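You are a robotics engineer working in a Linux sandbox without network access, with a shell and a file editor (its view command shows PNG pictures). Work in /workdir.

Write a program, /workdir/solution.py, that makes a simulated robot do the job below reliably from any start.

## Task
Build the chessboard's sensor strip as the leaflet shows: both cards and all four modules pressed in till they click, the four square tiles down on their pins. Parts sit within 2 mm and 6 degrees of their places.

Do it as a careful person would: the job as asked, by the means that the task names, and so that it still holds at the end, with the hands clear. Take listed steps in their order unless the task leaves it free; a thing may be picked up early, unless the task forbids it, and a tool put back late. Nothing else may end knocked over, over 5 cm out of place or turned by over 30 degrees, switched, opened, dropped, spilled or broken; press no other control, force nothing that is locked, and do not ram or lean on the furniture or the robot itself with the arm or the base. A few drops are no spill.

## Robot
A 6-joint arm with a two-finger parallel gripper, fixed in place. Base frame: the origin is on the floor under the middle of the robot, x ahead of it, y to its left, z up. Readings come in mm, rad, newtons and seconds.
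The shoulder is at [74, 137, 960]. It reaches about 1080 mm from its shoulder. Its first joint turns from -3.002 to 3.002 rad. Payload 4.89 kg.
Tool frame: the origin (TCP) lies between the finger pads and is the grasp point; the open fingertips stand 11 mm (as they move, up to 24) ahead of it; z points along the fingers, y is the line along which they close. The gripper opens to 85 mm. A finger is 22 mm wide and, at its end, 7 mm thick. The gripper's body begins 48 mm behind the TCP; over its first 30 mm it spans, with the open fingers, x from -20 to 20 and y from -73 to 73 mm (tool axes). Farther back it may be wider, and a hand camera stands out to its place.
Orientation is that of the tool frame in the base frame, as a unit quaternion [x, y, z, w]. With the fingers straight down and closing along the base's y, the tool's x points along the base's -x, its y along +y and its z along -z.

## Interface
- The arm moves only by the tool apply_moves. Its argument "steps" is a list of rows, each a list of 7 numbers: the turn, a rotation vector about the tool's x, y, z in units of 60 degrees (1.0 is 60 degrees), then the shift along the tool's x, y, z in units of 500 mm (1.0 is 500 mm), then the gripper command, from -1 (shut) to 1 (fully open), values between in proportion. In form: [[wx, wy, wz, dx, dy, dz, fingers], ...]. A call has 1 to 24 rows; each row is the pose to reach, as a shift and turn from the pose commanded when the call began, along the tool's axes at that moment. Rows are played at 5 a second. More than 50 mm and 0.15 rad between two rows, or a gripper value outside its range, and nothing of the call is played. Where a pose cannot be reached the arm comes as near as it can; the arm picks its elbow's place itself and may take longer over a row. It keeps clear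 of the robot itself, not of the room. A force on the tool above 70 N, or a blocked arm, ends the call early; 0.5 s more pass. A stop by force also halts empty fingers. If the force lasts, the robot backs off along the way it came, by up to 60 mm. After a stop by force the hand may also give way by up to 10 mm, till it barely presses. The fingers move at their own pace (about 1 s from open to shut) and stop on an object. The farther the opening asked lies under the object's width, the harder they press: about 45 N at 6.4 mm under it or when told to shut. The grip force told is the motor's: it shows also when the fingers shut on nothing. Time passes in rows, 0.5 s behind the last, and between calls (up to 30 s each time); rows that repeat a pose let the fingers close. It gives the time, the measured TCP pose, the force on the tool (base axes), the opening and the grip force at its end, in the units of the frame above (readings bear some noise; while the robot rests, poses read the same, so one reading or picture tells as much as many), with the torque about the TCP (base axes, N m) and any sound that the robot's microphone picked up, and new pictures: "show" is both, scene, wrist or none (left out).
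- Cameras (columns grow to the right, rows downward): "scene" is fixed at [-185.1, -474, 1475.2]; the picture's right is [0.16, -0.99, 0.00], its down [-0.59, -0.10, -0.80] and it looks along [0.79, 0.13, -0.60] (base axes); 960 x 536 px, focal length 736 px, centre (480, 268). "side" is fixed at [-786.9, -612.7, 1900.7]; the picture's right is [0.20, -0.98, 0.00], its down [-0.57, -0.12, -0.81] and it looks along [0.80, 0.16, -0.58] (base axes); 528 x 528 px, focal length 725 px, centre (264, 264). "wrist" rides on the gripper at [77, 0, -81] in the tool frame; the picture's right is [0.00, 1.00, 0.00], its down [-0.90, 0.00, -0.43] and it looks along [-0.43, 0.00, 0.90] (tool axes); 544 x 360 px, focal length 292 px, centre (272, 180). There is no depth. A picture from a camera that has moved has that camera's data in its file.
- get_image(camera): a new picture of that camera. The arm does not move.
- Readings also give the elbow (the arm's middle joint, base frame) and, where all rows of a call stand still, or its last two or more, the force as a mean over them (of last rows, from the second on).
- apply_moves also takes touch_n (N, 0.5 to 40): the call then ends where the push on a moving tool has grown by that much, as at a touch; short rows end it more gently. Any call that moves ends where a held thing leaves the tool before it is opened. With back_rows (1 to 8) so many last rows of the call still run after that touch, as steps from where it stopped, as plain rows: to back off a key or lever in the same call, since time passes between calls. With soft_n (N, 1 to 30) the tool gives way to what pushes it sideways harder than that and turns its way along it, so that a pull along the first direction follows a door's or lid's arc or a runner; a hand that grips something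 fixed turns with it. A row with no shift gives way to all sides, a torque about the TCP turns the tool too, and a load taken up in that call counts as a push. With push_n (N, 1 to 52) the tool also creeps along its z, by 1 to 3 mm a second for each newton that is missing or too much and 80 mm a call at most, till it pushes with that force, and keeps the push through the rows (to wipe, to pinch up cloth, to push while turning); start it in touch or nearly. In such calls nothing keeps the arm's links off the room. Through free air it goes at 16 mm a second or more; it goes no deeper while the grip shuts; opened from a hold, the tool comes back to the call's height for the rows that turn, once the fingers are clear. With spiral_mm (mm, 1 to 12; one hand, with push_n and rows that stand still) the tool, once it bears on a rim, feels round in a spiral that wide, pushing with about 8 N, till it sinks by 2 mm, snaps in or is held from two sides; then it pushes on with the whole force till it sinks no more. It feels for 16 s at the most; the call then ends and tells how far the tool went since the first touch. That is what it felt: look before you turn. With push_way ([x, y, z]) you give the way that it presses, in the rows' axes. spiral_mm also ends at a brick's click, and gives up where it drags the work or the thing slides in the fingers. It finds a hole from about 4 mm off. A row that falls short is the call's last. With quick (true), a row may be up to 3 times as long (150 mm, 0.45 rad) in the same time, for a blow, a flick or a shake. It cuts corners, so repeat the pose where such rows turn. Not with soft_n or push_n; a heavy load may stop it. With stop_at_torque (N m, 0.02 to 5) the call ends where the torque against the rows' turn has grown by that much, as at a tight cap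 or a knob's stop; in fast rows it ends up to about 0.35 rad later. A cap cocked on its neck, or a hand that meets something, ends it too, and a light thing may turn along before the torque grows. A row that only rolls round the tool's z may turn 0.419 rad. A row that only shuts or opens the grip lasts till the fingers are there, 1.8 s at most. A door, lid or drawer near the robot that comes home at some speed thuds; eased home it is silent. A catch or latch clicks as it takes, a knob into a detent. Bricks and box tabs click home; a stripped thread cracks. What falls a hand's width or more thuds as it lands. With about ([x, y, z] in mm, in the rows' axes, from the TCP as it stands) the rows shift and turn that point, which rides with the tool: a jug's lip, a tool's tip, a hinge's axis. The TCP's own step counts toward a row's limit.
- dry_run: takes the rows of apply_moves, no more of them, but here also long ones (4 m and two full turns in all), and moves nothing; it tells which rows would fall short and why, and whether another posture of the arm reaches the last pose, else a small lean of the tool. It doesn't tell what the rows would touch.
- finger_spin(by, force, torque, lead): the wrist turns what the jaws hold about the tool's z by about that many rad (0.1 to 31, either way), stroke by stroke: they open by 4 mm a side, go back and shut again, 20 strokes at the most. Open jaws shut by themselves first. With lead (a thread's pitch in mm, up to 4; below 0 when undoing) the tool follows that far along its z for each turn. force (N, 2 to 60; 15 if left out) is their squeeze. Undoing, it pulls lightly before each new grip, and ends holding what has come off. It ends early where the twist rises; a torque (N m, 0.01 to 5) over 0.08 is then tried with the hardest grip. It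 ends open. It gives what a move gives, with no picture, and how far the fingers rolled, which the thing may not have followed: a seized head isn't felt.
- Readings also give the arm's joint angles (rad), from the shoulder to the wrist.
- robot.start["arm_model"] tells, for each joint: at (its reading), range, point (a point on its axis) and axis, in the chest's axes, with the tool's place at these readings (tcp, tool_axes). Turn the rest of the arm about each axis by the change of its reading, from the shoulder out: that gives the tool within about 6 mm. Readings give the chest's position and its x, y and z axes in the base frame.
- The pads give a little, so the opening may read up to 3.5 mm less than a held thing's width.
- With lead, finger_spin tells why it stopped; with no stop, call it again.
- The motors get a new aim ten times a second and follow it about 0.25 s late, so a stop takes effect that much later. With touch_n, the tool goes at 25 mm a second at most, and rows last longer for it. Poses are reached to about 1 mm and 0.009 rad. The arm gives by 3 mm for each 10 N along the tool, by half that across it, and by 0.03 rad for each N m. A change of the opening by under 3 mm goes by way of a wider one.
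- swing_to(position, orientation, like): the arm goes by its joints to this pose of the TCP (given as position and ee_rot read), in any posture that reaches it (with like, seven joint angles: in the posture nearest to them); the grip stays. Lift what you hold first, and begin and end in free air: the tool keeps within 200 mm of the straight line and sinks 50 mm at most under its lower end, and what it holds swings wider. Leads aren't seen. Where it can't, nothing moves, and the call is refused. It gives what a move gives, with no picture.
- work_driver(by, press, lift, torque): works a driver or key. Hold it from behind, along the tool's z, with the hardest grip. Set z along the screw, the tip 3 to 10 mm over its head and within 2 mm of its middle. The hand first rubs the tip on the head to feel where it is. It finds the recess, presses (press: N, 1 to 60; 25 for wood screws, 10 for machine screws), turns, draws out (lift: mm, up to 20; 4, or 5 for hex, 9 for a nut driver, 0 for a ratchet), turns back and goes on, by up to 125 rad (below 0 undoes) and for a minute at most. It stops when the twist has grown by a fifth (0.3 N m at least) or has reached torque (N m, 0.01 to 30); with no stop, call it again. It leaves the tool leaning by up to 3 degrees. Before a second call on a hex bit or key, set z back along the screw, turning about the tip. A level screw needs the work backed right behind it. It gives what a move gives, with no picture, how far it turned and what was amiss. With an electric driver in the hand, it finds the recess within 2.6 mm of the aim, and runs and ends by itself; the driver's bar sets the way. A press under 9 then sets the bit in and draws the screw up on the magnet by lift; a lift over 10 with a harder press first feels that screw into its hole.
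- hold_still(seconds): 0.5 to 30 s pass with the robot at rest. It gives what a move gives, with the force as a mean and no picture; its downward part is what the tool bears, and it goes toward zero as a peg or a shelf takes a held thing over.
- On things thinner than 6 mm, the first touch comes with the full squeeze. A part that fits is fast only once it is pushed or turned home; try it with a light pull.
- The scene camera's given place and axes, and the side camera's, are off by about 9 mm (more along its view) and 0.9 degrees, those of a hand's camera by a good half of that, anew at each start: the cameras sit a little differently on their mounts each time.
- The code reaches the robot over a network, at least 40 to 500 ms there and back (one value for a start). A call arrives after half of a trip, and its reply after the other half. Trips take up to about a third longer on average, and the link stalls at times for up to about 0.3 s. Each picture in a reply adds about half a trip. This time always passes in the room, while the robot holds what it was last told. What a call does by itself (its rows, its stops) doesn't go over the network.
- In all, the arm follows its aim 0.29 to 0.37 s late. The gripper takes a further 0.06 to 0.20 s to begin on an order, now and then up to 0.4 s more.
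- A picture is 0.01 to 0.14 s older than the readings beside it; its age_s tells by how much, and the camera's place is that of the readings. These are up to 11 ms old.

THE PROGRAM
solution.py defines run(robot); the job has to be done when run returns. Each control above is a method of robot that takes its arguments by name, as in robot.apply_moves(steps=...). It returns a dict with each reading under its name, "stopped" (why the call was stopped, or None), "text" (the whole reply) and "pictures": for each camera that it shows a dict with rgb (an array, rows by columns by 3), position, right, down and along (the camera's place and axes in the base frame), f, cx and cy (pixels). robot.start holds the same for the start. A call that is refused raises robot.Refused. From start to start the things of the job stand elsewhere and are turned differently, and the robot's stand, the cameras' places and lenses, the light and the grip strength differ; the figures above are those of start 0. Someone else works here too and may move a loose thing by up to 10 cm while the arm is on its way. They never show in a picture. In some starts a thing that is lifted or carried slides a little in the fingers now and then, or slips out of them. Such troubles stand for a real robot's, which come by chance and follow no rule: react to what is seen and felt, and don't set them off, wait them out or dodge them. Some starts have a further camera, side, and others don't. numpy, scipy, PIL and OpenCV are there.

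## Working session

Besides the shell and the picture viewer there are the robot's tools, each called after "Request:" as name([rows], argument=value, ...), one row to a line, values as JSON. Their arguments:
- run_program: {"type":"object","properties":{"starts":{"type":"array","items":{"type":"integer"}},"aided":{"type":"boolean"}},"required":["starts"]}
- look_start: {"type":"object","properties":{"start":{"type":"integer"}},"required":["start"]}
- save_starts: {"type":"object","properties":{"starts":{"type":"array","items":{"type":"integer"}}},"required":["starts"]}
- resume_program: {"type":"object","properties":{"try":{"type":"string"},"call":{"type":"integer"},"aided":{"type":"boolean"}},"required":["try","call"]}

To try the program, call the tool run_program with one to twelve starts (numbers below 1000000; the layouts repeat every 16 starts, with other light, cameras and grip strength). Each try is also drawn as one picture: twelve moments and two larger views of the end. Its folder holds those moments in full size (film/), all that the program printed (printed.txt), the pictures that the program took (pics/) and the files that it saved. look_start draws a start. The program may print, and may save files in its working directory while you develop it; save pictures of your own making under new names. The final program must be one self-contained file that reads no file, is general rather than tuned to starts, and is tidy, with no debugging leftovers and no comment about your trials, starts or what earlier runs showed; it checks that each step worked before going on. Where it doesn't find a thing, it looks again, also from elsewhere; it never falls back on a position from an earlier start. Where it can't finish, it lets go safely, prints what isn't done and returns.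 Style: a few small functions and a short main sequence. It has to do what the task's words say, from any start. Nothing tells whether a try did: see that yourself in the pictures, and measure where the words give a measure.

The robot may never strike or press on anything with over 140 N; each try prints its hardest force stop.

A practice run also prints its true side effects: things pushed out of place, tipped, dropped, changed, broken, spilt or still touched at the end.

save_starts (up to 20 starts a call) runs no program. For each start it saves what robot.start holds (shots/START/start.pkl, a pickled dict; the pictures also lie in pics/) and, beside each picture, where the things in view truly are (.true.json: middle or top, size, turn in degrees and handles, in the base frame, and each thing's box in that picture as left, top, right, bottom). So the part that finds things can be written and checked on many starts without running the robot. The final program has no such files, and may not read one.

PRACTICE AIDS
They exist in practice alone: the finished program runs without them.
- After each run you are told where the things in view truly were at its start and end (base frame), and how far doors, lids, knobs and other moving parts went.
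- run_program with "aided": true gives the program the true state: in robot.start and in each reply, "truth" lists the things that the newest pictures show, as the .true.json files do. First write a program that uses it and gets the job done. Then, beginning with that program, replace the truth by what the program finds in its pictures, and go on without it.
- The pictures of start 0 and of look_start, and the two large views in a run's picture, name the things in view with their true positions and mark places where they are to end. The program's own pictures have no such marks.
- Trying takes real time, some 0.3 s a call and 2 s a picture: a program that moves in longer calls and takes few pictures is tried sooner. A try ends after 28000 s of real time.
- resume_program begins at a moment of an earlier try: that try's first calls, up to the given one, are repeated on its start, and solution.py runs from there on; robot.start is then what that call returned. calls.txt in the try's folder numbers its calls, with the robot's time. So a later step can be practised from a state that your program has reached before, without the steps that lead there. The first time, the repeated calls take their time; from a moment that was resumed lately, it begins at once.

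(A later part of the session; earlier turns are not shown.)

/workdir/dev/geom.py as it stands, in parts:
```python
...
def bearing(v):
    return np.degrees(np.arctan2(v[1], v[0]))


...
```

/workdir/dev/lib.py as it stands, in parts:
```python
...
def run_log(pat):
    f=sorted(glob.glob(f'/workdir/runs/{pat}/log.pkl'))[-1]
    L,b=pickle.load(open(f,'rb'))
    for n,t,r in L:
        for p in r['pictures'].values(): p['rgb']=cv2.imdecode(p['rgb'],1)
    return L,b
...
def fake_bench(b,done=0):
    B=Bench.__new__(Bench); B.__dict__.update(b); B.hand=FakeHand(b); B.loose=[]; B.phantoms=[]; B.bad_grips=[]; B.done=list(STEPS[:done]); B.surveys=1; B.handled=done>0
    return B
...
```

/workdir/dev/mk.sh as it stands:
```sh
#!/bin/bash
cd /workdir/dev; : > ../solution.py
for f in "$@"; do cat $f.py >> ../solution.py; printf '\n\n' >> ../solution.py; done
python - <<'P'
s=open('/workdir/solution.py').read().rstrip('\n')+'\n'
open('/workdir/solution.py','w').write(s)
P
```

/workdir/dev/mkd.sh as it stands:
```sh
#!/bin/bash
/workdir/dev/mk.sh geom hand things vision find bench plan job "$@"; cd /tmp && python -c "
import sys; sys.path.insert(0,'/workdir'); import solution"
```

```bash
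cd /workdir && cat dev/job.py dev/dbg.py dev/inj.py
```

```text
# ---------------------------------------------------------------- the job

def in_pads(error):
    """What the pads leave of a small error in the tool's frame: they centre and square the part."""
    return nudge(six_of(error) * (1, 0, 1, 0, 1, 0))


def take(hand, bench, part, views, plan):
    """Grip the part; gives its pose in the tool's frame."""
    kind = part.kind
    hand.travel(backed(part.place @ plan.grip, BACK_OFF), plan.opening, show="wrist")
    clues = bench.clues()
    if clues.likeness(kind, part.place[None])[0] < 0.25:
        raise Trouble("it has been moved")
    target = settle(views + [clues.view], kind, part.place)[0] @ plan.grip
    bumped = hand.feel(target, 5, 5.0) and gap(hand.now, target)[0] > 3
    if not bumped:
        hand.grip(max(plan.width - 10, 0))
    if bumped or abs(hand.opening - plan.width) > 3:
        bench.bad_grips.append(target)
        let_go(hand, plan.opening)
        raise Trouble("a finger met something" if bumped else "the fingers missed it")
    bench.loose.remove(part)
    bench.handled = True
    return in_pads(inv(hand.now) @ target) @ inv(plan.grip)


def holds(hand, plan):
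    return abs(hand.opening - plan.width) < 4


def check_hold(hand, plan):
    if not holds(hand, plan):
        raise Trouble("it slipped out of the fingers")


def see_in_hand(hand, bench, kind, held):
    """The part's pose in the tool's frame by the newest picture: it may have slid up or down between the pads."""
    clues, place, across = bench.clues(), hand.now @ held, hand.now[:3, 1]
    upward = unit(EZ - across * across[2])
    pivot = pose(carry(place, kind.middle), np.c_[np.cross(across, upward), across, upward])

    def fit(slide, leeway):
        def slid(six):
            return pivot @ pose((0, 0, slide)) @ nudge(six) @ inv(pivot) @ place

        sigmas = np.r_[0.25, 0.4, 0.3 * leeway, np.radians((0.3, 0.4 * leeway, 0.3))]
        six, shares = adjust([clues.view], kind.shape, lambda view, x: slid(x), sigmas, (3, 2, 2, 1.5))
        return slid(six * (0, 0, 1, 0, 1, 0)), clues.likeness(kind, slid(six)[None])[0] + shares[0]

    moved, score = max((fit(slide, 4) for slide in range(-14, 9, 2)), key=lambda pair: pair[1])
    shift, degrees = gap(moved, place)
    return inv(hand.now) @ moved if score > fit(0, 1)[1] + 0.15 and (shift > 2 or degrees > 3) else held


def let_go(hand, opening):
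    hand.grip(opening)
    hand.line(backed(hand.aim, BACK_OFF), step=8, show="wrist")


def set_down(hand, bench, kind, held, plan):
    """Leave the held part on a free place of the board."""
    hand.travel(raised(plan.goal @ inv(held), 30), show="wrist")
    held = see_in_hand(hand, bench, kind, held)
    hand.line(raised(plan.goal @ inv(held), 9))
    hand.feel(raised(plan.goal @ inv(held), -8), 2.5)
    check_hold(hand, plan)
    bench.loose.append(Part(kind, hand.now @ held))
    let_go(hand, plan.opening)


def push_home(hand, kind, held, seat):
    """Lower the held part into its seat and press; gives whether it is deep enough to be let go.

    The beeper is only set into its socket's mouth: once free, it turns itself square."""
    def height():
        return (hand.now @ held)[2, 3] - seat[2, 3]

    latched = hand.latched
    hand.line(raised(seat @ inv(held), 16 if kind.flat else 12))
    hand.feel(raised(seat @ inv(held), 3.5 if kind.round else -6), 3)
    if kind.round or height() > 14:
        return height() < BLADE + 2.5
    newtons, deep = (8, 4) if kind.flat else (16, 3.5)
    if hand.latched <= latched:
        hand.press(newtons, 8)
    if hand.latched <= latched and height() > deep:
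        hand.press(newtons, 1, spiral_mm=3.5)
    return hand.latched > latched or height() < deep


def insert(hand, bench, kind, held, plan, seat):
    """Bring the held part into its seat and let go."""
    seat = min((seat, seat @ turn(EZ, 180)), key=lambda s: gap(bench.carrier @ s, plan.goal)[1])
    for _ in range(4):
        hand.travel(raised(bench.carrier @ seat @ inv(held), 34), show="wrist")
        check_hold(hand, plan)
        held = see_in_hand(hand, bench, kind, held)
        if not bench.track_carrier(solids_at(kind.shape, hand.now @ held)):
            bench.refind_carrier()
            continue
        if clearance((bench.carrier @ seat @ inv(held))[None], plan.width, bench.obstacles())[0] < -1:
            break
        deep = push_home(hand, kind, held, bench.carrier @ seat)
        check_hold(hand, plan)
        if deep:
            return let_go(hand, plan.opening)
        hand.rise(20)
    raise Trouble("it would not go in")


def put_aside(hand, bench, kind, held, plan):
    """Leave a part that could not be put in on the board."""
    places, obstacles = resting_places(bench, Part(kind, hand.now @ held), [plan.goal]), bench.obstacles()
    tools = places @ inv(held)
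    plan.goal = places[np.argmin(effort(hand, tools, obstacles) + crowding(tools, plan.width, plan.opening, obstacles))]
    set_down(hand, bench, kind, held, plan)


def move(hand, bench, part, views, plan, seat):
    """Carry a part to its seat or its resting place, as planned."""
    held = take(hand, bench, part, views, plan)
    try:
        if plan.final:
            insert(hand, bench, part.kind, held, plan, seat)
        else:
            set_down(hand, bench, part.kind, held, plan)
    except Trouble:
        if holds(hand, plan) and hand.asked < plan.width:
            put_aside(hand, bench, part.kind, held, plan)
        raise


def make_room(hand, bench, part, daring):
    """Carry a close neighbour of a part that cannot be gripped to a free place."""
    others = sorted((other for other in bench.loose if other is not part), key=lambda other: gap(other.place, part.place)[0])
    for other in [other for other in others if gap(other.place, part.place)[0] < 110]:
        other, views = bench.examine(other)
        plan = choose_plan(hand, bench, other, None, daring)
        if plan:
            return move(hand, bench, other, views, plan, None)
    raise Trouble("the fingers find no room round it")


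def sits_in(part, seat):
    """Whether a part is in its seat, or a press from above would bring it there."""
    offset = carry(inv(seat), part.place[:3, 3])
    turned = min(gap(part.place, seat @ turn(EZ, half))[1] for half in (0, 180))
    return np.linalg.norm(offset[:2]) < 2.5 and offset[2] < 4 and (angle(part.place[:3, 2], EZ) if part.kind.round else turned) < 7


def press_on_top(hand, kind, seat, latches):
    """Press a part in its seat with the shut fingertips, harder unless so many latches are shut; gives whether it is down."""
    tools = np.array([seat @ pose((0, 0, kind.crown + tip_ahead(0))) @ down(yaw) for yaw in (0, 180)])
    tool = tools[np.argmin(hand.strain(tools) + [gap(hand.now, t)[1] / 180 for t in tools])]
    hand.rise(25)
    hand.travel(raised(tool, 12), 0)
    hand.feel(raised(tool, -3), 3)
    hand.press(8 if kind.flat else 20, 8)
    if hand.latched < latches:
        hand.press(40, 10)
    height = hand.now[2, 3] - tool[2, 3]
    hand.rise(10)
    return height < (2.5 if hand.latched >= latches else 1.2)


def seen_seated(bench, kind, seat):
    """Whether the newest picture shows the part in its seat, and not standing above it."""
    if not bench.track_carrier(solids_at(kind.shape, bench.carrier @ seat)):
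        bench.refind_carrier()
        return False
    marks = bench.clues().likeness(kind, np.array([raised(bench.carrier @ seat, by) for by in (0, 1.5, 7, 9)]))
    return marks[:2].max() > max(0.35, marks[2:].max())


def attempt(hand, bench, kind, seat, number):
    """One go at a step: bring a part of that kind into its seat, or into a better position for that."""
    parts = sorted((part for part in bench.loose if part.kind is kind), key=lambda part: -part.score)
    if not parts:
        raise Trouble("none is to be seen")
    at_seat = [part for part in parts if gap(part.place, bench.carrier @ seat)[0] < 30]
    part, views = bench.examine((at_seat or parts[number // 2 % len(parts):])[0])
    latches = len(bench.plugs()) + (not kind.flat)
    if sits_in(part, bench.carrier @ seat) and press_on_top(hand, kind, bench.carrier @ seat, latches):
        bench.loose.remove(part)
        return True
    plan = choose_plan(hand, bench, part, bench.carrier @ seat, number)
    if plan is None:
        make_room(hand, bench, part, number)
        return False
    move(hand, bench, part, views, plan, seat)
    if not plan.final:
        return False
    if seen_seated(bench, kind, seat) and (kind.flat or press_on_top(hand, kind, bench.carrier @ seat, latches)):
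        return True
    bench.loose.append(Part(kind, bench.carrier @ seat))
    return False


def secure(hand, bench):
    """If fewer latches were heard to shut than plugs are in, press each plug that is still uncovered."""
    plugs = bench.plugs()
    for kind, seat in plugs:
        if hand.latched < len(plugs) and (kind is not CARD or len(plugs) == len(bench.done)):
            press_on_top(hand, kind, bench.carrier @ seat, len(plugs))
    hand.latched = len(plugs)


def get_clear(hand):
    """Lower whatever is still in the fingers till it rests, let go of it, and rise."""
    if hand.opening > hand.asked + 4 and hand.reply["finger_force"] > 10:
        hand.feel(raised(hand.aim, -250), 3, 5.0)
        hand.grip(hand.opening + 10)
    hand.rise(40)


def do_step(hand, bench, kind, seat):
    """Try a step till it has worked; after any trouble, look over the table anew."""
    lost_track = False
    for number in range(12):
        try:
            if lost_track:
                get_clear(hand)
                bench.refind_carrier()
                bench.survey()
            lost_track = False
            if attempt(hand, bench, kind, seat, number):
                bench.done.append((kind, seat))
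                return True
        except (Trouble, hand.robot.Refused) as trouble:
            print(f"{kind.name}: {trouble}")
            lost_track = True
    return False


def run(robot):
    hand, left = Hand(robot), list(STEPS)
    try:
        bench = Bench(hand)
        for _ in range(len(STEPS) + 4):
            if not left or not do_step(hand, bench, *left[0]):
                break
            secure(hand, bench)
            left = left[1:] or bench.inspect()
    except (Trouble, robot.Refused) as trouble:
        print(trouble)
    get_clear(hand)
    hand.rise(80)
    print("not done: " + ", ".join(kind.name for kind, _ in left) if left else "the sensor strip is built")
# ======== development only
import pickle, time, traceback
np.set_printoptions(suppress=True, precision=1, linewidth=200)
LOG, STATE, HELD = [], {}, []
_out = open("dbg.txt", "w")
def D(*a):
    h = STATE.get('hand'); print(f"[{STATE.get('n',0)} {h.reply['clock'] if h else 0:.0f}]", *a, file=_out, flush=True)
def deg6(p): return six_of(p) * [1, 1, 1, 57.3, 57.3, 57.3]
def terr(kind, P):
    T = [q for q in STATE.get('truth', []) if q['name'] == kind.name]
    if not T: return ''
    lo, hi = kind.corners.min(0), kind.corners.max(0); c = carry(P, (lo + hi) / 2)
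    q = min(T, key=lambda q: np.linalg.norm(c - q['centre']))
    return 'ERR', np.r_[c - q['centre'], (bearing(P[:3, 0]) - q['yaw'] + 90) % 180 - 90, angle(P[:3, 2], EZ) - q['tilt']], q['tilt']
class Spy:
    def __init__(s, r): s.r, s.start, s.Refused = r, r.start, r.Refused
    def __getattr__(s, n):
        f = getattr(s.r, n)
        def g(**k):
            out = f(**k); STATE['n'] = STATE.get('n', 0) + 1
            if out.get('pictures'):
                if 'truth' in out: STATE['truth'] = out['truth']
                LOG.append((STATE['n'], STATE.get('tag'), {**out, 'pictures': {c: {**p, 'rgb': cv2.imencode('.png', p['rgb'])[1]} for c, p in out['pictures'].items()}}))
            if n == 'dry_run' and 'would fall short' in out: D('  dry', out['text'][:170])
            if n == 'apply_moves':
                if out['stopped'] and 'as much as was asked' not in out['stopped']: D('  STOP', out['stopped'][:90])
                if out.get('heard'): D('  heard', out['heard'])
                if 'spiral_mm' in k: D('  spiral', [l[:80] for l in out['text'].split('\n') if l.startswith('the tool went')])
            return out
        return g
def wrap(owner, name, after):
    f = owner[name] if isinstance(owner, dict) else getattr(owner, name)
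    def g(*a, **k):
        old, STATE['tag'] = STATE.get('tag'), name; t = time.process_time()
        try: r = f(*a, **k)
        finally: STATE['tag'] = old
        STATE['dt'] = round(time.process_time() - t, 1); after(r, *a); return r
    owner.__setitem__(name, g) if isinstance(owner, dict) else setattr(owner, name, g)
G_ = globals()
wrap(G_, 'calibrate', lambda r, *a: D('cal', deg6(r[0]), r[1][:3, 3], np.round(r[2] * 100)))
wrap(Bench, 'survey', lambda r, b: (STATE.update(bench=b), D('survey', STATE['dt'], len(b.hand.tall), ' '.join('%s:%.1f(%d,%d,%d)' % (p.kind.name[:3], p.score, *carry(inv(b.board), p.middle)) for p in b.loose))))
wrap(Bench, 'examine', lambda r, b, p: D('== examine', p.kind.name, round(r[0].score, 2), np.round(carry(inv(b.board), r[0].middle)), 'tilt', round(angle(r[0].place[:3, 2], EZ)), *terr(p.kind, r[0].place)))
wrap(G_, 'blade_turn', lambda r, v, p: D('  blade', r[0], round(r[1], 2), [int(90 - angle(x.camera[:3, 3] - p[:3, 3], EZ)) for x in v]))
wrap(G_, 'choose_plan', lambda r, h, b, p, *a: D('  plan NONE', STATE['dt']) if r is None else D('  plan', STATE['dt'], 'final' if r.final else 'rest', 'w', round(r.width), round(r.opening), 'lean', round(lean(p.place @ r.grip)), round(lean(r.goal @ r.grip)), 'tip', carry(r.grip, tip_ahead(r.width) * EZ)))
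wrap(G_, 'take', lambda r, h, b, p, v, plan: D('  took', h.opening, deg6(r @ plan.grip)))
wrap(G_, 'see_in_hand', lambda r, h, b, k, held: (HELD.append((STATE['n'], k.name, held, r)), D)[1]('  in hand', carry(r, k.middle) - carry(held, k.middle), round(deg6(r @ inv(held))[4], 1), *terr(k, h.now @ r)))
_tc = Bench.track_carrier
def tc(b, hid):
    old = b.carrier; r = _tc(b, hid); D('  carrier', r, deg6(inv(old) @ b.carrier)[[0, 1, 5]].round(2).tolist()); return r
Bench.track_carrier = tc
def st(n):
    def f(r, h, *a):
        s = STATE.get('seat'); D('   ', n, a[-1] if n == 'press' and len(a) == 1 else a[0] if n == 'press' else r, '' if s is None else deg6(inv(s[1]) @ h.now @ s[0]), h.reply['contact_force'])
    return f
wrap(Hand, 'feel', st('feel')); wrap(Hand, 'press', st('press'))
_ph = push_home
def push_home(hand, kind, held, seat):
    STATE['seat'] = (held, seat)
    try: return _ph(hand, kind, held, seat)
    finally: STATE['seat'] = None
_pt = press_on_top
def press_on_top(hand, kind, seat, n):
    STATE['seat'] = (inv(pose((0, 0, kind.crown + tip_ahead(0))) @ down(0)), seat)
    try: r = _pt(hand, kind, seat, n)
    finally: STATE['seat'] = None
    D('  on top', r, kind.name, hand.latched); return r
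_ss = seen_seated
def seen_seated(b, kind, seat):
    r = _ss(b, kind, seat); D('  seated', r, (100 * b.clues().likeness(kind, np.array([raised(b.carrier @ seat, by) for by in (0, 1.5, 7, 9)]))).round(), *terr(kind, b.carrier @ seat)); return r
wrap(Bench, 'inspect', lambda r, b: D('  inspect', [k.name for k, _ in r]))
_rc = Bench.refind_carrier
def rc(b):
    old = b.carrier; _rc(b); D('  refound', deg6(inv(old) @ b.carrier)[[0, 1, 5]].round(2).tolist(), refine([View(b.hand.reply, mount=b.mount)], CARRIER, b.carrier)[1] * 100)
Bench.refind_carrier = rc
SAG = []
wrap(Hand, 'follow', lambda r, h, *a: SAG.append(np.r_[h.now[:3, 3] - h.aim[:3, 3], deg6(inv(h.aim) @ h.now)[3:]]))
_hi = Hand.__init__
def hi(h, r): _hi(h, r); STATE['hand'] = h
Hand.__init__ = hi
_ti = Trouble.__init__
Trouble.__init__ = lambda s, *a: (_ti(s, *a), D('TROUBLE', *a))[0]
_run = run
def run(robot):
    try: _run(Spy(robot))
    except Exception as e: D(traceback.format_exc()[-900:]); print("CRASH", repr(e))
    finally:
        if SAG: D('sag', (10 * np.mean(SAG, 0)), 10 * np.std(SAG, 0), 'cpu', round(time.process_time()))
        b = STATE.get('bench')
        pickle.dump((LOG, b and dict(mount=b.mount, white=b.white, carrier=b.carrier, board=b.board, tall=b.hand.tall, table=b.table, held=HELD)), open('log.pkl', 'wb'))
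# ======== development only: let go of carried parts on purpose
_rng = np.random.default_rng()
_travel = Hand.travel
STATE['drops'] = 0
def travel(h, goal, opening=None, **k):
    if h.opening > h.asked + 4 and STATE['drops'] < 4 and _rng.random() < 0.4:
        STATE['drops'] += 1
        poses = h.route(h.aim, goal); n = int(_rng.integers(2, len(poses) + 1)); asked = h.asked
        h.play(poses[:n - 1]); h.play((poses + poses[-1:] * 3)[n - 1:n + 2], min(h.opening + 10, 85)); h.grip(asked)
        D('INJECT drop', n, len(poses), carry(inv(STATE['bench'].carrier), h.now[:3, 3]))
        raise Trouble("injected drop")
    return _travel(h, goal, opening, **k)
Hand.travel = travel
```

```bash
cd /workdir && dev/mkd.sh dbg && cat dev/lib.py dev/t_plan.py dev/judge.py && grep -n "plan NONE" -B6 -A3 runs/022_start2/dbg.txt | cut -c1-220 | head -90
```

```text
import pickle,glob,sys,time,os
_D='/workdir/dev/'
for _f in ['geom','hand','things','vision','find','bench','plan','job']:
    if os.path.exists(_D+_f+'.py'): exec(compile(open(_D+_f+'.py').read(),_D+_f+'.py','exec'))
from show import sheet,rectify
np.set_printoptions(suppress=True,linewidth=200,precision=2)
LOGS={int(f.split('start')[1].split('/')[0]):f for f in glob.glob('/workdir/runs/00[67]_start*/log.pkl')}
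def load(s): return pickle.load(open(LOGS[s],'rb'))
def truth_of(L,name):
    for t,r in L:
        for q in r['truth']:
            if q['name']==name: return q
def overlay(v,items,k=3,crop=None,dots=True):
    im=cv2.resize(v.rgb,None,fx=k,fy=k,interpolation=cv2.INTER_CUBIC).clip(0,255)
    im=(255*(im/255)**0.7).astype(np.uint8)
    for shape,P in items:
        if not dots: break
        seen=facing_edges(shape,carry(inv(P),v.camera[:3,3]))
        for p in v.project(carry(P,shape.at[seen])): cv2.circle(im,tuple(int(round(x)) for x in (p+.5)*k-.5),1 if k>2 else 0,(255,0,255),-1)
    if crop:
        c=(v.project(carry(items[0][1],np.array([0,0,10.])))*k).astype(int); im=cv2.getRectSubPix(im,(crop[0]*k,crop[1]*k),(float(c[0]),float(c[1])))
    return im[::-1,::-1].copy()
def run_log(pat):
    f=sorted(glob.glob(f'/workdir/runs/{pat}/log.pkl'))[-1]
    L,b=pickle.load(open(f,'rb'))
    for n,t,r in L:
        for p in r['pictures'].values(): p['rgb']=cv2.imdecode(p['rgb'],1)
    return L,b
class FakeHand(Hand):
    def __init__(s,b): s.tall=b['tall']; s.shoulder=np.array([60,0,960.]); s.ceiling=b['carrier'][2,3]+68; s.asked=85
    def can_visit(s,*g): return True
def fake_bench(b,done=0):
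    B=Bench.__new__(Bench); B.__dict__.update(b); B.hand=FakeHand(b); B.loose=[]; B.phantoms=[]; B.bad_grips=[]; B.done=list(STEPS[:done]); B.surveys=1; B.handled=done>0
    return B
def clues_of(B,L,ns):
    out=[]
    for n,t,r in L:
        if n in ns: B.hand.reply=r; out.append(B.clues())
    return out
from lib import *
import json
def bench_at(pat,last):
    L,b=run_log(pat); B=fake_bench(b); C=clues_of(B,L,range(11,27))
    for c in C: c.discount(B.hand.tall)
    for kind in KINDS:
        for _ in range([k for k,_ in STEPS].count(kind)): B.note(B.seek(kind,C),C)
    return B,L
def show_plan(B,p,seat):
    t=time.time()
    try:
        r=choose_plan(B.hand,B,p,seat,0); print(p.kind.name,carry(inv(B.board),p.middle).round(),'tilt',round(angle(p.place[:3,2],EZ)),'final' if r.final else 'rest %d'%angle(r.goal[:3,2],EZ),'w',round(r.width),round(r.opening),'lean',round(lean(p.place@r.grip)),round(lean(r.goal@r.grip)),carry(r.grip,tip_ahead(r.width)*EZ).round(1),round(time.time()-t,1))
    except Trouble as e: print(p.kind.name,carry(inv(B.board),p.middle).round(),'tilt',round(angle(p.place[:3,2],EZ)),'NONE',round(time.time()-t,1))
if __name__=='__main__':
  for s in sys.argv[1:]:
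    B,L=bench_at(s,0); print('##',s); todo=list(B.loose)
    for kind,seat in STEPS:
        ps=[p for p in B.loose if p.kind is kind]
        if not ps: print('missing',kind.name); continue
        p=max(ps,key=lambda p:p.score); show_plan(B,p,B.carrier@seat); B.loose.remove(p); B.done.append((kind,seat))
#!/usr/bin/env python
"""short report of tries: judge.py runs/015_*"""
import sys,re
for d in sys.argv[1:]:
    t=open(d+'/dbg.txt').read().split('\n')
    n=sum('seated True' in l for l in t)
    print('##',d,'ok steps',n,'dry',sum(' dry ' in l for l in t),'spirals',sum('spiral' in l for l in t),'rest',sum(' rest ' in l for l in t),t[-2][:12],t[-2][-8:])
    last=''
    for l in t:
        if '== examine' in l: last=l[l.index('examine')+8:][:48]
        if 'INJECT' in l or 'NONE' in l or 'inspect' in l and '[]' not in l or 'TROUBLE' in l or 'Error' in l or 'seated False' in l or 'on top False' in l or ('STOP' in l and 'it sank' not in l) or 'heard' in l and 'snap' not in l or 'blade' in l: print('  ',l[:110],'|',last[:34] if 'blade' not in l else '')
1-[10 17] cal [ 0.4  4.8  4.  -0.2  0.2 -0. ] [ 546.4 -296.4  754.2] [91. 82. 93. 91.]
2-[26 43] survey 18.5 2 lig:2.0(-361,31,7) lig:2.2(-183,-139,5) dar:2.2(-57,-50,5) dar:2.0(-235,66,5) pro:1.6(222,-63,12) gre:1.6(43,-194,-6) ora:1.5(353,-76,10) sen:2.1(247,-175,-4) sen:2.0(328,-178,-1) bee:1.7(77,-93,1
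3-[32 79] == examine sensor card 1.71 [ 248. -175.   -4.] tilt 31 ERR [ 0.5  0.5 -0.1  0.5 -2.9] 34
4:[32 79]   plan NONE 2.1
5-[38 105] == examine sensor card 1.61 [ 329. -179.   -1.] tilt 22 ERR [ 0.5  0.6  0.6  0.5 -2.2] 24
6-[39 105]   dry would fall short: row 6, 7, 8, 9, 10, 11, 12, 13, 14, 15, 16, 17 (row 6: the arm would meet the robot's body; short by 1.0 mm and 0.192 rad; another posture of the arm re
7-[40 105]   dry would fall short: row 6, 7, 8, 9, 10, 11, 12, 13, 14, 15, 16, 17 (row 6: the arm would meet the robot's body; short by 1.0 mm and 0.192 rad; another posture of the arm re
--
21-[57 125] INJECT drop 2 14 [ 245.7 -198.8   95. ]
22-[57 125] TROUBLE injected drop
23-[60 129]   carrier True [0.02, -0.13, -0.01]
24-[60 129]   refound [-0.53, 0.64, -0.02] [87.5]
25-[76 150] survey 17.3 2 lig:2.0(-361,31,7) lig:2.2(-183,-139,5) dar:2.2(-57,-50,5) dar:2.0(-235,66,5) pro:1.6(222,-63,12) gre:1.6(43,-194,-6) ora:1.5(353,-76,10) sen:1.7(248,-175,-3) bee:1.7(77,-93,12) sen:1.2(318,-196
26-[81 182] == examine sensor card 1.58 [ 242. -174.   -4.] tilt 30 ERR [ 0.4  0.3 -0.  -0.1 -3.6] 34
27:[81 182]   plan NONE 1.8
28-[86 201] == examine sensor card 1.12 [ 319. -197.   -4.] tilt 89 ERR [ 0.2  0.6  0.2 -0.2 -0.8] 90
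29:[86 201]   plan NONE 0.6
30-[90 213] == examine processor module 1.78 [222. -63.  11.] tilt 0 ERR [ 0.2  1.   0.5 -0.4  0. ] 0
31-[91 213]   plan 2.5 rest w 20 35 lean 0 0 tip [0. 0. 4.]
32-[93 222]     feel False  [0.9, 0.1, 0.4]
33-[94 224]   took 20.0 [ 0.1  0.  -0.1  0.   0.1 -0. ]
34-[95 227]   in hand [0. 0. 0.] 0.0 ERR [ 0.5 -0.3  0.2 -0.3  0.1] 0
35-[97 231]     feel True  [0.4, 0.3, 1.1]
36-[105 255] == examine sensor card 1.28 [ 319. -196.   -5.] tilt 92 ERR [ 0.4  0.2 -0.8  0.2  2.1] 90
37:[105 255]   plan NONE 0.8
38-[111 279] == examine sensor card 1.6 [ 242. -174.   -4.] tilt 31 ERR [ 0.4  0.2 -0.3 -0.3 -3.3] 34
39:[111 279]   plan NONE 1.4
40-[111 279] TROUBLE the fingers find no room round it
41-[114 288]   carrier True [0.01, -0.18, -0.0]
42-[114 288]   refound [-0.19, -0.27, -0.01] [89.6]
43-[130 309] survey 15.1 2 lig:2.0(-361,31,7) lig:2.2(-183,-139,5) dar:2.2(-57,-50,5) dar:2.0(-235,66,5) gre:1.6(43,-194,-6) ora:1.5(353,-76,10) sen:1.6(241,-174,-3) bee:1.7(77,-93,12) pro:0.0(-139,-60,11) sen:1.1(317,-1
44-[136 340] == examine sensor card 1.19 [ 319. -197.   -4.] tilt 89 ERR [ 0.2  0.5  0.6 -0.2 -0.8] 90
45:[136 340]   plan NONE 0.9
46-[141 358] == examine sensor card 1.5 [ 242. -175.   -4.] tilt 31 ERR [ 0.1  0.  -0.2 -0.2 -3.4] 34
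47:[141 358]   plan NONE 1.3
48-[141 358] TROUBLE the fingers find no room round it
49-[144 368]   carrier True [0.02, -0.19, -0.01]
50-[144 368]   refound [0.42, 0.08, 0.04] [87.6]
51-[160 389] survey 14.3 2 lig:2.0(-361,31,7) lig:2.2(-183,-139,5) dar:2.2(-57,-50,5) dar:2.0(-235,66,5) gre:1.6(43,-194,-6) ora:1.5(353,-76,10) sen:1.5(242,-174,-3) bee:1.7(77,-93,12) pro:0.0(-139,-60,11) sen:1.1(317,-1
52-[166 421] == examine sensor card 1.6 [ 242. -175.   -4.] tilt 31 ERR [ 0.3  0.5 -0.7 -0.3 -3.2] 34
53:[166 421]   plan NONE 1.4
54-[172 446] == examine sensor card 1.24 [ 319. -196.   -4.] tilt 89 ERR [ 0.3  0.4  0.5 -0.3 -1.3] 90
55:[172 446]   plan NONE 0.9
56-[172 446] TROUBLE the fingers find no room round it
57-[175 455]   carrier True [-0.01, -0.15, -0.0]
58-[175 455]   refound [-0.46, 0.05, -0.0] [87.6]
59-[191 476] survey 16.0 2 lig:2.0(-361,31,7) lig:2.2(-183,-139,5) dar:2.2(-57,-50,5) dar:2.0(-235,66,5) gre:1.6(43,-194,-6) ora:1.5(353,-76,10) sen:1.6(241,-174,-4) bee:1.7(77,-93,12) pro:0.0(-139,-60,11) sen:1.1(317,-1
60-[196 508] == examine sensor card 1.55 [ 242. -174.   -4.] tilt 31 ERR [ 0.4  0.2  0.1 -0.1 -3.3] 34
61:[196 508]   plan NONE 2.1
62-[202 535] == examine sensor card 1.25 [ 318. -197.   -4.] tilt 89 ERR [ 0.3  0.7  0.2 -0.3 -1.1] 90
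63:[202 535]   plan NONE 1.0
64-[202 535] TROUBLE the fingers find no room round it
65-[205 544]   carrier True [-0.03, -0.15, -0.01]
66-[205 544]   refound [0.25, 0.16, -0.02] [87.9]
67-[221 565] survey 15.7 2 lig:2.0(-361,31,7) lig:2.2(-183,-139,5) dar:2.2(-57,-50,5) dar:2.0(-235,66,5) gre:1.6(43,-194,-6) ora:1.5(353,-76,10) sen:1.5(241,-174,-3) bee:1.7(77,-93,12) pro:0.0(-139,-60,11) sen:1.1(318,-1
68-[227 599] == examine sensor card 1.19 [ 319. -197.   -4.] tilt 89 ERR [-0.   0.7 -0.1 -0.2 -0.6] 90
69:[227 599]   plan NONE 1.3
70-[233 625] == examine sensor card 1.5 [ 242. -174.   -3.] tilt 31 ERR [ 0.4 -0.1  0.5 -0.2 -3.3] 34
71:[233 625]   plan NONE 1.5
72-[233 625] TROUBLE the fingers find no room round it
73-[236 635]   carrier True [-0.03, -0.18, -0.01]
74-[236 635]   refound [-0.07, -0.1, -0.02] [88.1]
75-[252 656] survey 15.1 2 lig:2.0(-361,31,7) lig:2.2(-183,-139,5) dar:2.2(-57,-50,5) dar:2.0(-235,66,5) gre:1.6(43,-194,-6) ora:1.5(353,-76,10) sen:1.5(242,-174,-3) bee:1.7(77,-93,12) pro:0.0(-139,-60,11) sen:1.1(317,-1
76-[257 683] == examine sensor card 1.14 [ 319. -196.   -4.] tilt 88 ERR [ 0.4  0.3  0.4 -1.  -1.7] 90
77:[257 683]   plan NONE 1.1
78-[261 696] == examine sensor card 1.48 [ 242. -174.   -4.] tilt 31 ERR [ 0.3  0.1  0.1 -0.1 -3.1] 34
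79:[261 696]   plan NONE 1.2
80-[261 696] TROUBLE the fingers find no room round it
81-[264 705]   carrier True [-0.02, -0.15, -0.01]
82-[264 705]   refound [0.06, -0.06, -0.01] [87.4]
83-[280 726] survey 15.8 2 lig:2.0(-361,31,7) lig:2.2(-183,-139,5) dar:2.2(-57,-50,5) dar:2.0(-235,66,5) gre:1.6(43,-194,-6) ora:1.5(353,-76,10) sen:1.5(242,-174,-3) bee:1.7(77,-93,12) pro:0.0(-139,-60,11) sen:1.2(317,-1
84-[286 759] == examine sensor card 1.54 [ 242. -175.   -4.] tilt 31 ERR [ 0.2  0.2 -0.2 -0.2 -3.3] 34
85:[286 759]   plan NONE 1.8
86-[292 785] == examine sensor card 1.26 [ 319. -197.   -4.] tilt 89 ERR [ 0.1  0.5  0.1 -0.4 -1.1] 90
87:[292 785]   plan NONE 0.8
88-[292 785] TROUBLE the fingers find no room round it
89-[295 793]   carrier True [0.03, -0.22, -0.01]
90-[295 793]   refound [0.01, 0.08, 0.03] [87.4]
91-[311 814] survey 13.3 2 lig:2.0(-361,31,7) lig:2.2(-183,-139,5) dar:2.2(-57,-50,5) dar:2.0(-235,66,5) gre:1.6(43,-194,-6) ora:1.5(353,-76,10) sen:1.5(242,-174,-3) bee:1.7(77,-93,12) pro:0.0(-139,-60,11) sen:1.2(318,-1
92-[317 844] == examine sensor card 1.48 [ 242. -175.   -4.] tilt 30 ERR [ 0.1  0.3 -0.6 -0.2 -3.6] 34
93:[317 844]   plan NONE 1.2
94-[323 869] == examine sensor card 1.11 [ 319. -197.   -4.] tilt 89 ERR [ 0.2  0.6  0.1 -0.1 -1. ] 90
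95:[323 869]   plan NONE 0.7
96-[323 869] TROUBLE the fingers find no room round it
97-[326 877]   carrier True [0.0, -0.17, -0.01]
98-[326 877]   refound [-0.1, 0.06, 0.02] [87.6]
99-[342 898] survey 11.4 2 lig:2.0(-361,31,7) lig:2.2(-183,-139,5) dar:2.2(-57,-50,5) dar:2.0(-235,66,5) gre:1.6(43,-194,-6) sen:1.5(242,-174,-4) bee:1.7(77,-93,12) pro:0.0(-139,-60,11) ora:1.7(351,-75,16) sen:1.0(318,-1
100-[348 928] == examine sensor card 1.24 [ 319. -197.   -4.] tilt 89 ERR [ 0.1  0.6  0.3 -0.3 -1.2] 90
101:[348 928]   plan NONE 1.0
102-[354 952] == examine sensor card 1.49 [ 242. -175.   -4.] tilt 31 ERR [ 0.3  0.3 -0.3 -0.3 -3.4] 34
```

```bash
cd /workdir/dev && cat > t_s2.py <<'E'
from lib import *
L,b=run_log('022_start2'); B=fake_bench(b)
print(b['board'][:3,3],bearing(b['board'][:3,0]),b['carrier'][:3,3])
ims=[r['pictures']['wrist']['rgb'] for n,t,r in L if 77<=n<=86]
print([(n,t) for n,t,r in L if 77<=n<=86])
ims=[cv2.resize(i,None,fx=1.4,fy=1.4) for i in ims[:4]]
cv2.imwrite('/tmp/a.png',np.vstack([np.hstack(ims[:2]),np.hstack(ims[2:4])])[...,::-1])
E
python t_s2.py; ls ../runs/022_start2 ../runs/022_start2/film
```

```text
[ 515.17 -264.55  754.21] -135.0164423438061 [ 546.97 -296.49  754.2 ]
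[(78, 'follow'), (81, 'follow'), (83, 'follow'), (86, 'follow')]
../runs/022_start2:
calls.txt
dbg.txt
film
film.png
log.pkl
pics
printed.txt
solution.py

../runs/022_start2/film:
00_0s.png
01_38s.png
02_75s.png
03_124s.png
04_168s.png
05_243s.png
06_299s.png
07_436s.png
08_550s.png
09_765s.png
10_896s.png
11_1051s.png
```

View /tmp/a.png

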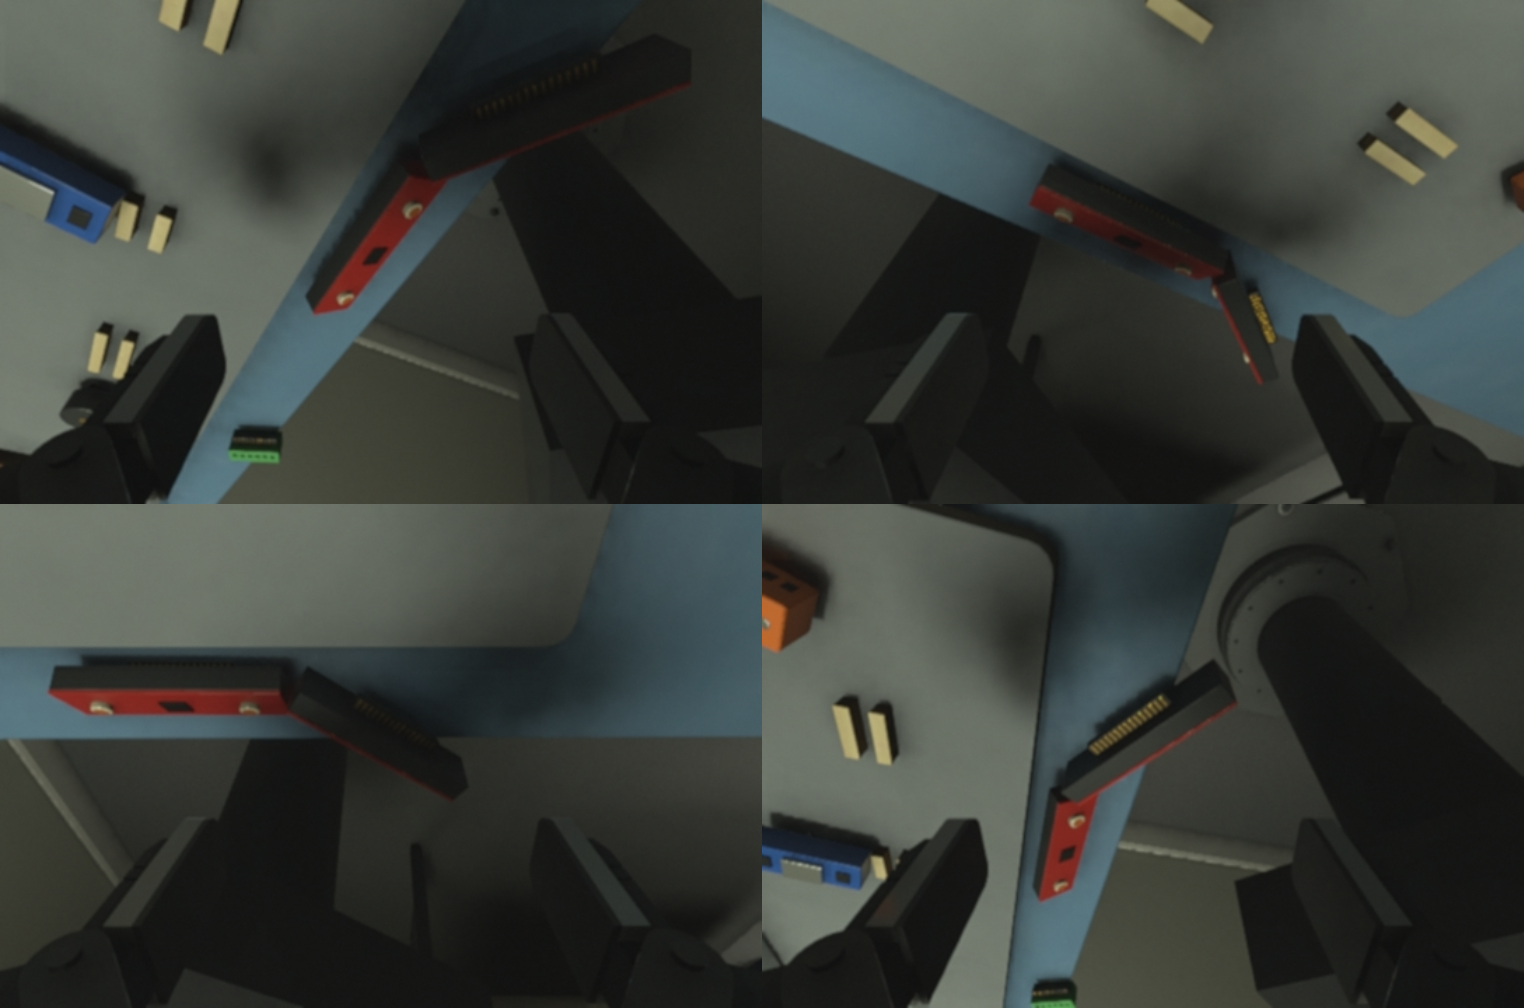

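```bash
cd /workdir/dev && grep -n "INJECT" -A14 ../runs/022_start8/dbg.txt | cut -c1-250 | tail -42; cat > t_s8.py <<'E'
from lib import *
L,b=run_log('022_start8'); B=fake_bench(b)
print([(n,t) for n,t,r in L][-140:-60])
E
python t_s8.py
```

```text
55-[158 336] == examine dark square tile 2.35 [-293.  -16.    5.] tilt 0 ERR [ 0.3 -0.5  0.1 -0.3  0. ] 0
56-[159 336]   plan 1.1 final w 53 68 lean 0 0 tip [ 0.  -0.   2.8]
57-[161 344]     feel False  [-0.8, 0.4, 0.0]
58-[162 346]   took 52.7 [ 0.2 -0.   0.6  0.   0.  -0. ]
59-[163 349]   in hand [0. 0. 0.] 0.0 ERR [ 0.5  0.2  0.3 -0.4  0. ] 0
60-[163 349]   carrier True [0.13, -0.25, 0.04]
61-[165 353]     feel True [-0.3 -0.1  6.3  0.  -0.   0.3] [0.4, 1.6, -0.7]
62-[167 357]     press 8 [-0.4  0.3 -0.1 -0.   0.3  0.1] [2.8, 2.9, 4.6]
63-[169 361]   carrier True [0.05, 0.23, 0.01]
64-[169 361]   seated True [96. 64. 29. 24.] ERR [ 0.1  0.2  0.5 -0.1  0. ] 0
--
79:[195 425] INJECT drop 14 14 [-84.6   0.6  95.9]
80-[195 425] TROUBLE injected drop
81-[198 430]   carrier True [-0.05, -0.05, -0.01]
82-[198 430]   refound [-0.59, -0.37, -0.03] [76.1]
83-[214 452] survey 50.6 2 lig:2.2(-413,80,-9) pro:2.1(292,174,-2) ora:1.8(300,-136,13) bee:1.8(6,-40,11) lig:0.8(-76,52,37) gre:1.5(97,-142,13)
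84-[218 488] TROUBLE it is not where it was seen
85-[221 495]   carrier True [-0.07, -0.08, -0.02]
86-[221 495]   refound [-0.18, 0.24, 0.01] [75.6]
87-[237 517] survey 32.9 2 lig:2.2(-413,80,-9) pro:2.1(292,174,-2) ora:1.8(300,-136,13) bee:1.8(6,-40,11) gre:1.5(97,-142,13) lig:0.8(292,42,31)
88-[241 555] TROUBLE it is not where it was seen
89-[244 562]   carrier True [-0.05, -0.04, -0.01]
90-[244 562]   refound [0.28, -0.34, 0.03] [76.1]
91-[260 583] survey 26.5 2 lig:2.2(-413,80,-9) pro:2.1(292,174,-2) ora:1.8(300,-136,13) bee:1.8(6,-40,11) gre:1.5(97,-142,13)
92-[264 617] == examine light square tile 2.4 [-413.   80.   -9.] tilt 0 ERR [-0.5 -1.   0.2 -0.1  0. ] 0
93-[265 617]   plan 4.9 rest w 53 68 lean 0 0 tip [ 0.  -0.   2.8]
--
96:[271 640] INJECT drop 13 15 [-198.7 -144.8   53.5]
97-[271 640] TROUBLE injected drop
98-[274 644]   carrier True [-0.02, -0.01, -0.0]
99-[274 644]   refound [0.01, 0.22, 0.07] [76.4]
100-[290 666] survey 24.9 2 pro:2.1(292,174,-2) ora:1.8(300,-136,13) bee:1.8(6,-40,11) gre:1.5(97,-142,13) lig:2.3(-221,-78,5) lig:0.8(294,97,27)
101-[294 698] == examine light square tile 2.5 [-222.  -79.    5.] tilt 0 ERR [-0.4 -0.5  0.2 -0.2  0. ] 0
102-[295 698]   plan 1.8 final w 53 68 lean 0 0 tip [0.  0.  1.5]
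103-[297 710]     feel False  [-0.4, -0.6, -0.6]
104-[298 712]   took 52.3 [ 0.2  0.   0.4  0.   0.  -0. ]
105-[300 718]   in hand [0. 0. 0.] 0.0 ERR [ 0.3  0.6  0.9 -0.3  0.3] 0
106-[300 718]   carrier True [-0.0, 0.01, -0.04]
107-[302 721]     feel True [ 0.4 -0.9 19.  -0.3 -0.1 -0.2] [0.3, -0.9, 0.8]
108-[304 724]   in hand [0. 0. 0.] 0.0 ERR [0.8 0.5 0.6 0.2 0.2] 0
109-[304 724]   carrier True [0.0, -0.06, -0.02]
110-[306 727]     feel True [ 0.3 -1.  18.7  0.1 -0.1 -0.2] [0.4, -0.9, 1.0]
[(252, 'follow'), (254, 'follow'), (256, 'follow'), (258, 'follow'), (260, 'follow'), (262, 'follow'), (264, 'follow'), (266, 'follow'), (274, 'follow'), (276, 'follow'), (278, 'follow'), (280, 'follow'), (282, 'follow'), (284, 'follow'), (286, 'follow'), (288, 'follow'), (290, 'follow'), (292, 'follow'), (294, 'follow'), (296, 'follow'), (300, 'follow'), (304, 'follow'), (308, 'follow'), (312, 'follow'), (316, 'follow'), (320, 'follow'), (323, 'follow'), (325, 'follow'), (327, 'follow'), (329, 'follow'), (331, 'follow'), (333, 'follow'), (335, 'follow'), (337, 'follow'), (339, 'follow'), (341, 'follow'), (343, 'follow'), (345, 'follow'), (348, 'follow'), (352, 'follow'), (356, 'follow'), (360, 'follow'), (364, 'follow'), (368, 'follow'), (371, 'follow'), (373, 'follow'), (375, 'follow'), (377, 'follow'), (379, 'follow'), (381, 'follow'), (383, 'follow'), (385, 'follow'), (387, 'follow'), (389, 'follow'), (391, 'follow'), (393, 'follow'), (396, 'follow'), (400, 'follow'), (404, 'follow'), (408, 'follow'), (412, 'follow'), (416, 'follow'), (419, 'follow'), (421, 'follow'), (423, 'follow'), (425, 'follow'), (427, 'follow'), (429, 'follow'), (431, 'follow'), (433, 'follow'), (435, 'follow'), (437, 'follow'), (439, 'follow'), (441, 'follow'), (444, 'follow'), (447, 'follow'), (449, 'follow'),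 (451, 'follow'), (453, 'follow'), (455, 'follow')]
```

```bash
cd /workdir/dev && cat > t_s8.py <<'E'
from lib import *
L,b=run_log('022_start8'); B=fake_bench(b)
sel=[(n,t,r) for n,t,r in L if n in (198,216,218,206,208,300)]
print([(n,t) for n,t,r in sel])
ims=[cv2.resize(r['pictures']['wrist']['rgb'],None,fx=1.3,fy=1.3) for n,t,r in sel]
cv2.imwrite('/tmp/a.png',np.vstack([np.hstack(ims[k:k+2]) for k in (0,2,4)])[...,::-1])
for n,t,r in sel:
    print(n,[ (q['centre'],q['yaw'],q['tilt']) for q in r['truth'] if 'light' in q['name']])
E
python t_s8.py
```

```text
[(198, 'follow'), (206, 'follow'), (208, 'follow'), (216, 'follow'), (218, 'follow'), (300, 'follow')]
198 [([898.0, -136.0, 745.0], -31.0, 0), ([640.0, -355.0, 791.0], 48.0, 44)]
206 [([898.0, -136.0, 745.0], -31.0, 0), ([640.0, -355.0, 791.0], 48.0, 44)]
208 [([898.0, -136.0, 745.0], -31.0, 0), ([640.0, -355.0, 791.0], 48.0, 44)]
216 [([898.0, -136.0, 745.0], -31.0, 0), ([640.0, -355.0, 791.0], 48.0, 44)]
218 [([898.0, -136.0, 745.0], -31.0, 0), ([640.0, -355.0, 791.0], 48.0, 44)]
300 [([648.0, -337.0, 832.0], 45.0, 0), ([640.0, -355.0, 791.0], 48.0, 44)]
```

View /tmp/a.png

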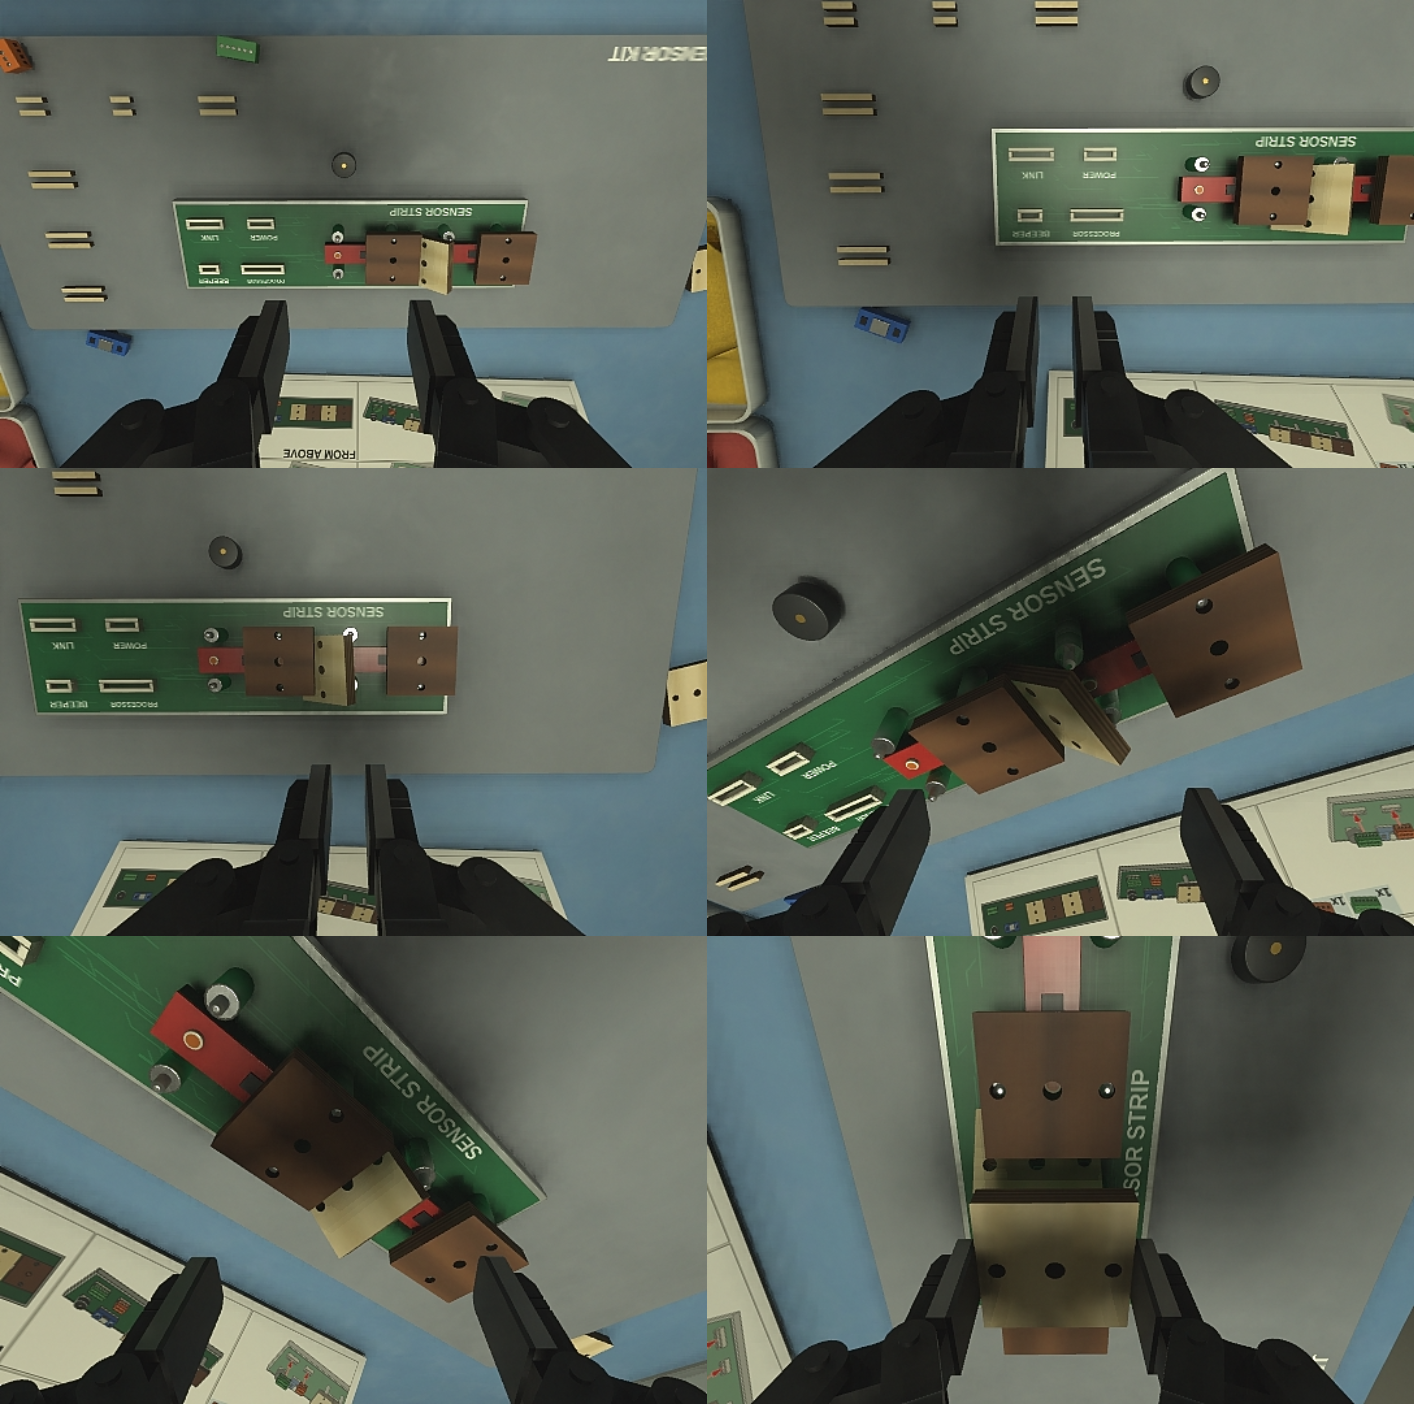

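```bash
cd /workdir && ls runs | tr '\n' ' ' | cut -c1-2500; echo; for d in runs/01[5-9]_* runs/02*; do [ -f $d/dbg.txt ] && grep -H -n "left the tool\|slipped\|been moved\|not where" $d/dbg.txt | cut -c1-190; done | head -70
```

```text
002_start1 003_start2 004_start2 005_start2 006_start5 006_start7 007_start16 007_start17 007_start18 007_start19 007_start20 007_start26 007_start29 008_start0 009_start0 010_start0 011_start0 012_start0 013_start0 014_start0 014_start1 014_start8 014_start9 015_start10 015_start13 015_start2 015_start3 015_start4 015_start5 015_start6 015_start7 016_start0 017_start11 017_start12 017_start14 017_start15 017_start3 017_start5 017_start6 017_start7 018_start7 019_start7 020_start7 021_start0 021_start13 021_start2 021_start3 021_start4 021_start7 022_start1 022_start10 022_start13 022_start2 022_start8 022_start9 

runs/015_start4/dbg.txt:77:[151 467] TROUBLE it has been moved
runs/017_start11/dbg.txt:53:[94 223] TROUBLE it has been moved
runs/017_start14/dbg.txt:78:[131 344] TROUBLE it has been moved
runs/017_start3/dbg.txt:5:[32 78] TROUBLE it has been moved
runs/017_start6/dbg.txt:37:[78 180] TROUBLE it has been moved
runs/021_start0/dbg.txt:38:[77 214]   STOP stopped in row 8: the held thing left the tool; the commanded pose is now the measured one
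runs/021_start0/dbg.txt:39:[77 217] TROUBLE stopped in row 8: the held thing left the tool
runs/021_start13/dbg.txt:14:[43 114]   STOP stopped in row 9: the held thing left the tool; the commanded pose is now the measured one
runs/021_start13/dbg.txt:15:[43 117] TROUBLE stopped in row 9: the held thing left the tool
runs/021_start2/dbg.txt:34:[77 176]   STOP stopped in row 10: the held thing left the tool; the commanded pose is now the measured on
runs/021_start2/dbg.txt:35:[77 179] TROUBLE stopped in row 10: the held thing left the tool
runs/021_start3/dbg.txt:56:[103 291] TROUBLE it has been moved
runs/021_start4/dbg.txt:19:[52 122] TROUBLE it has been moved
runs/021_start7/dbg.txt:92:[158 458] TROUBLE it slipped out of the fingers
runs/021_start7/dbg.txt:93:[159 458]   STOP stopped in row 2: the held thing left the tool; the commanded pose is now the measured one
runs/022_start10/dbg.txt:7:[35 106]   STOP stopped in row 8: the held thing left the tool; the commanded pose is now the measured one
runs/022_start10/dbg.txt:8:[35 109] TROUBLE stopped in row 8: the held thing left the tool
runs/022_start13/dbg.txt:22:[91 240] TROUBLE it is not where it was seen
runs/022_start13/dbg.txt:52:[173 456] TROUBLE it is not where it was seen
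runs/022_start13/dbg.txt:72:[272 678] TROUBLE it is not where it was seen
runs/022_start13/dbg.txt:88:[352 872] TROUBLE it is not where it was seen
runs/022_start8/dbg.txt:19:[53 143] TROUBLE it has been moved
runs/022_start8/dbg.txt:84:[218 488] TROUBLE it is not where it was seen
runs/022_start8/dbg.txt:88:[241 555] TROUBLE it is not where it was seen
runs/022_start8/dbg.txt:171:[444 1044]   STOP stopped in row 16: the held thing left the tool; the commanded pose is now the measured on
runs/022_start8/dbg.txt:172:[444 1048] TROUBLE stopped in row 16: the held thing left the tool
runs/022_start8/dbg.txt:198:[515 1223] TROUBLE it is not where it was seen
```

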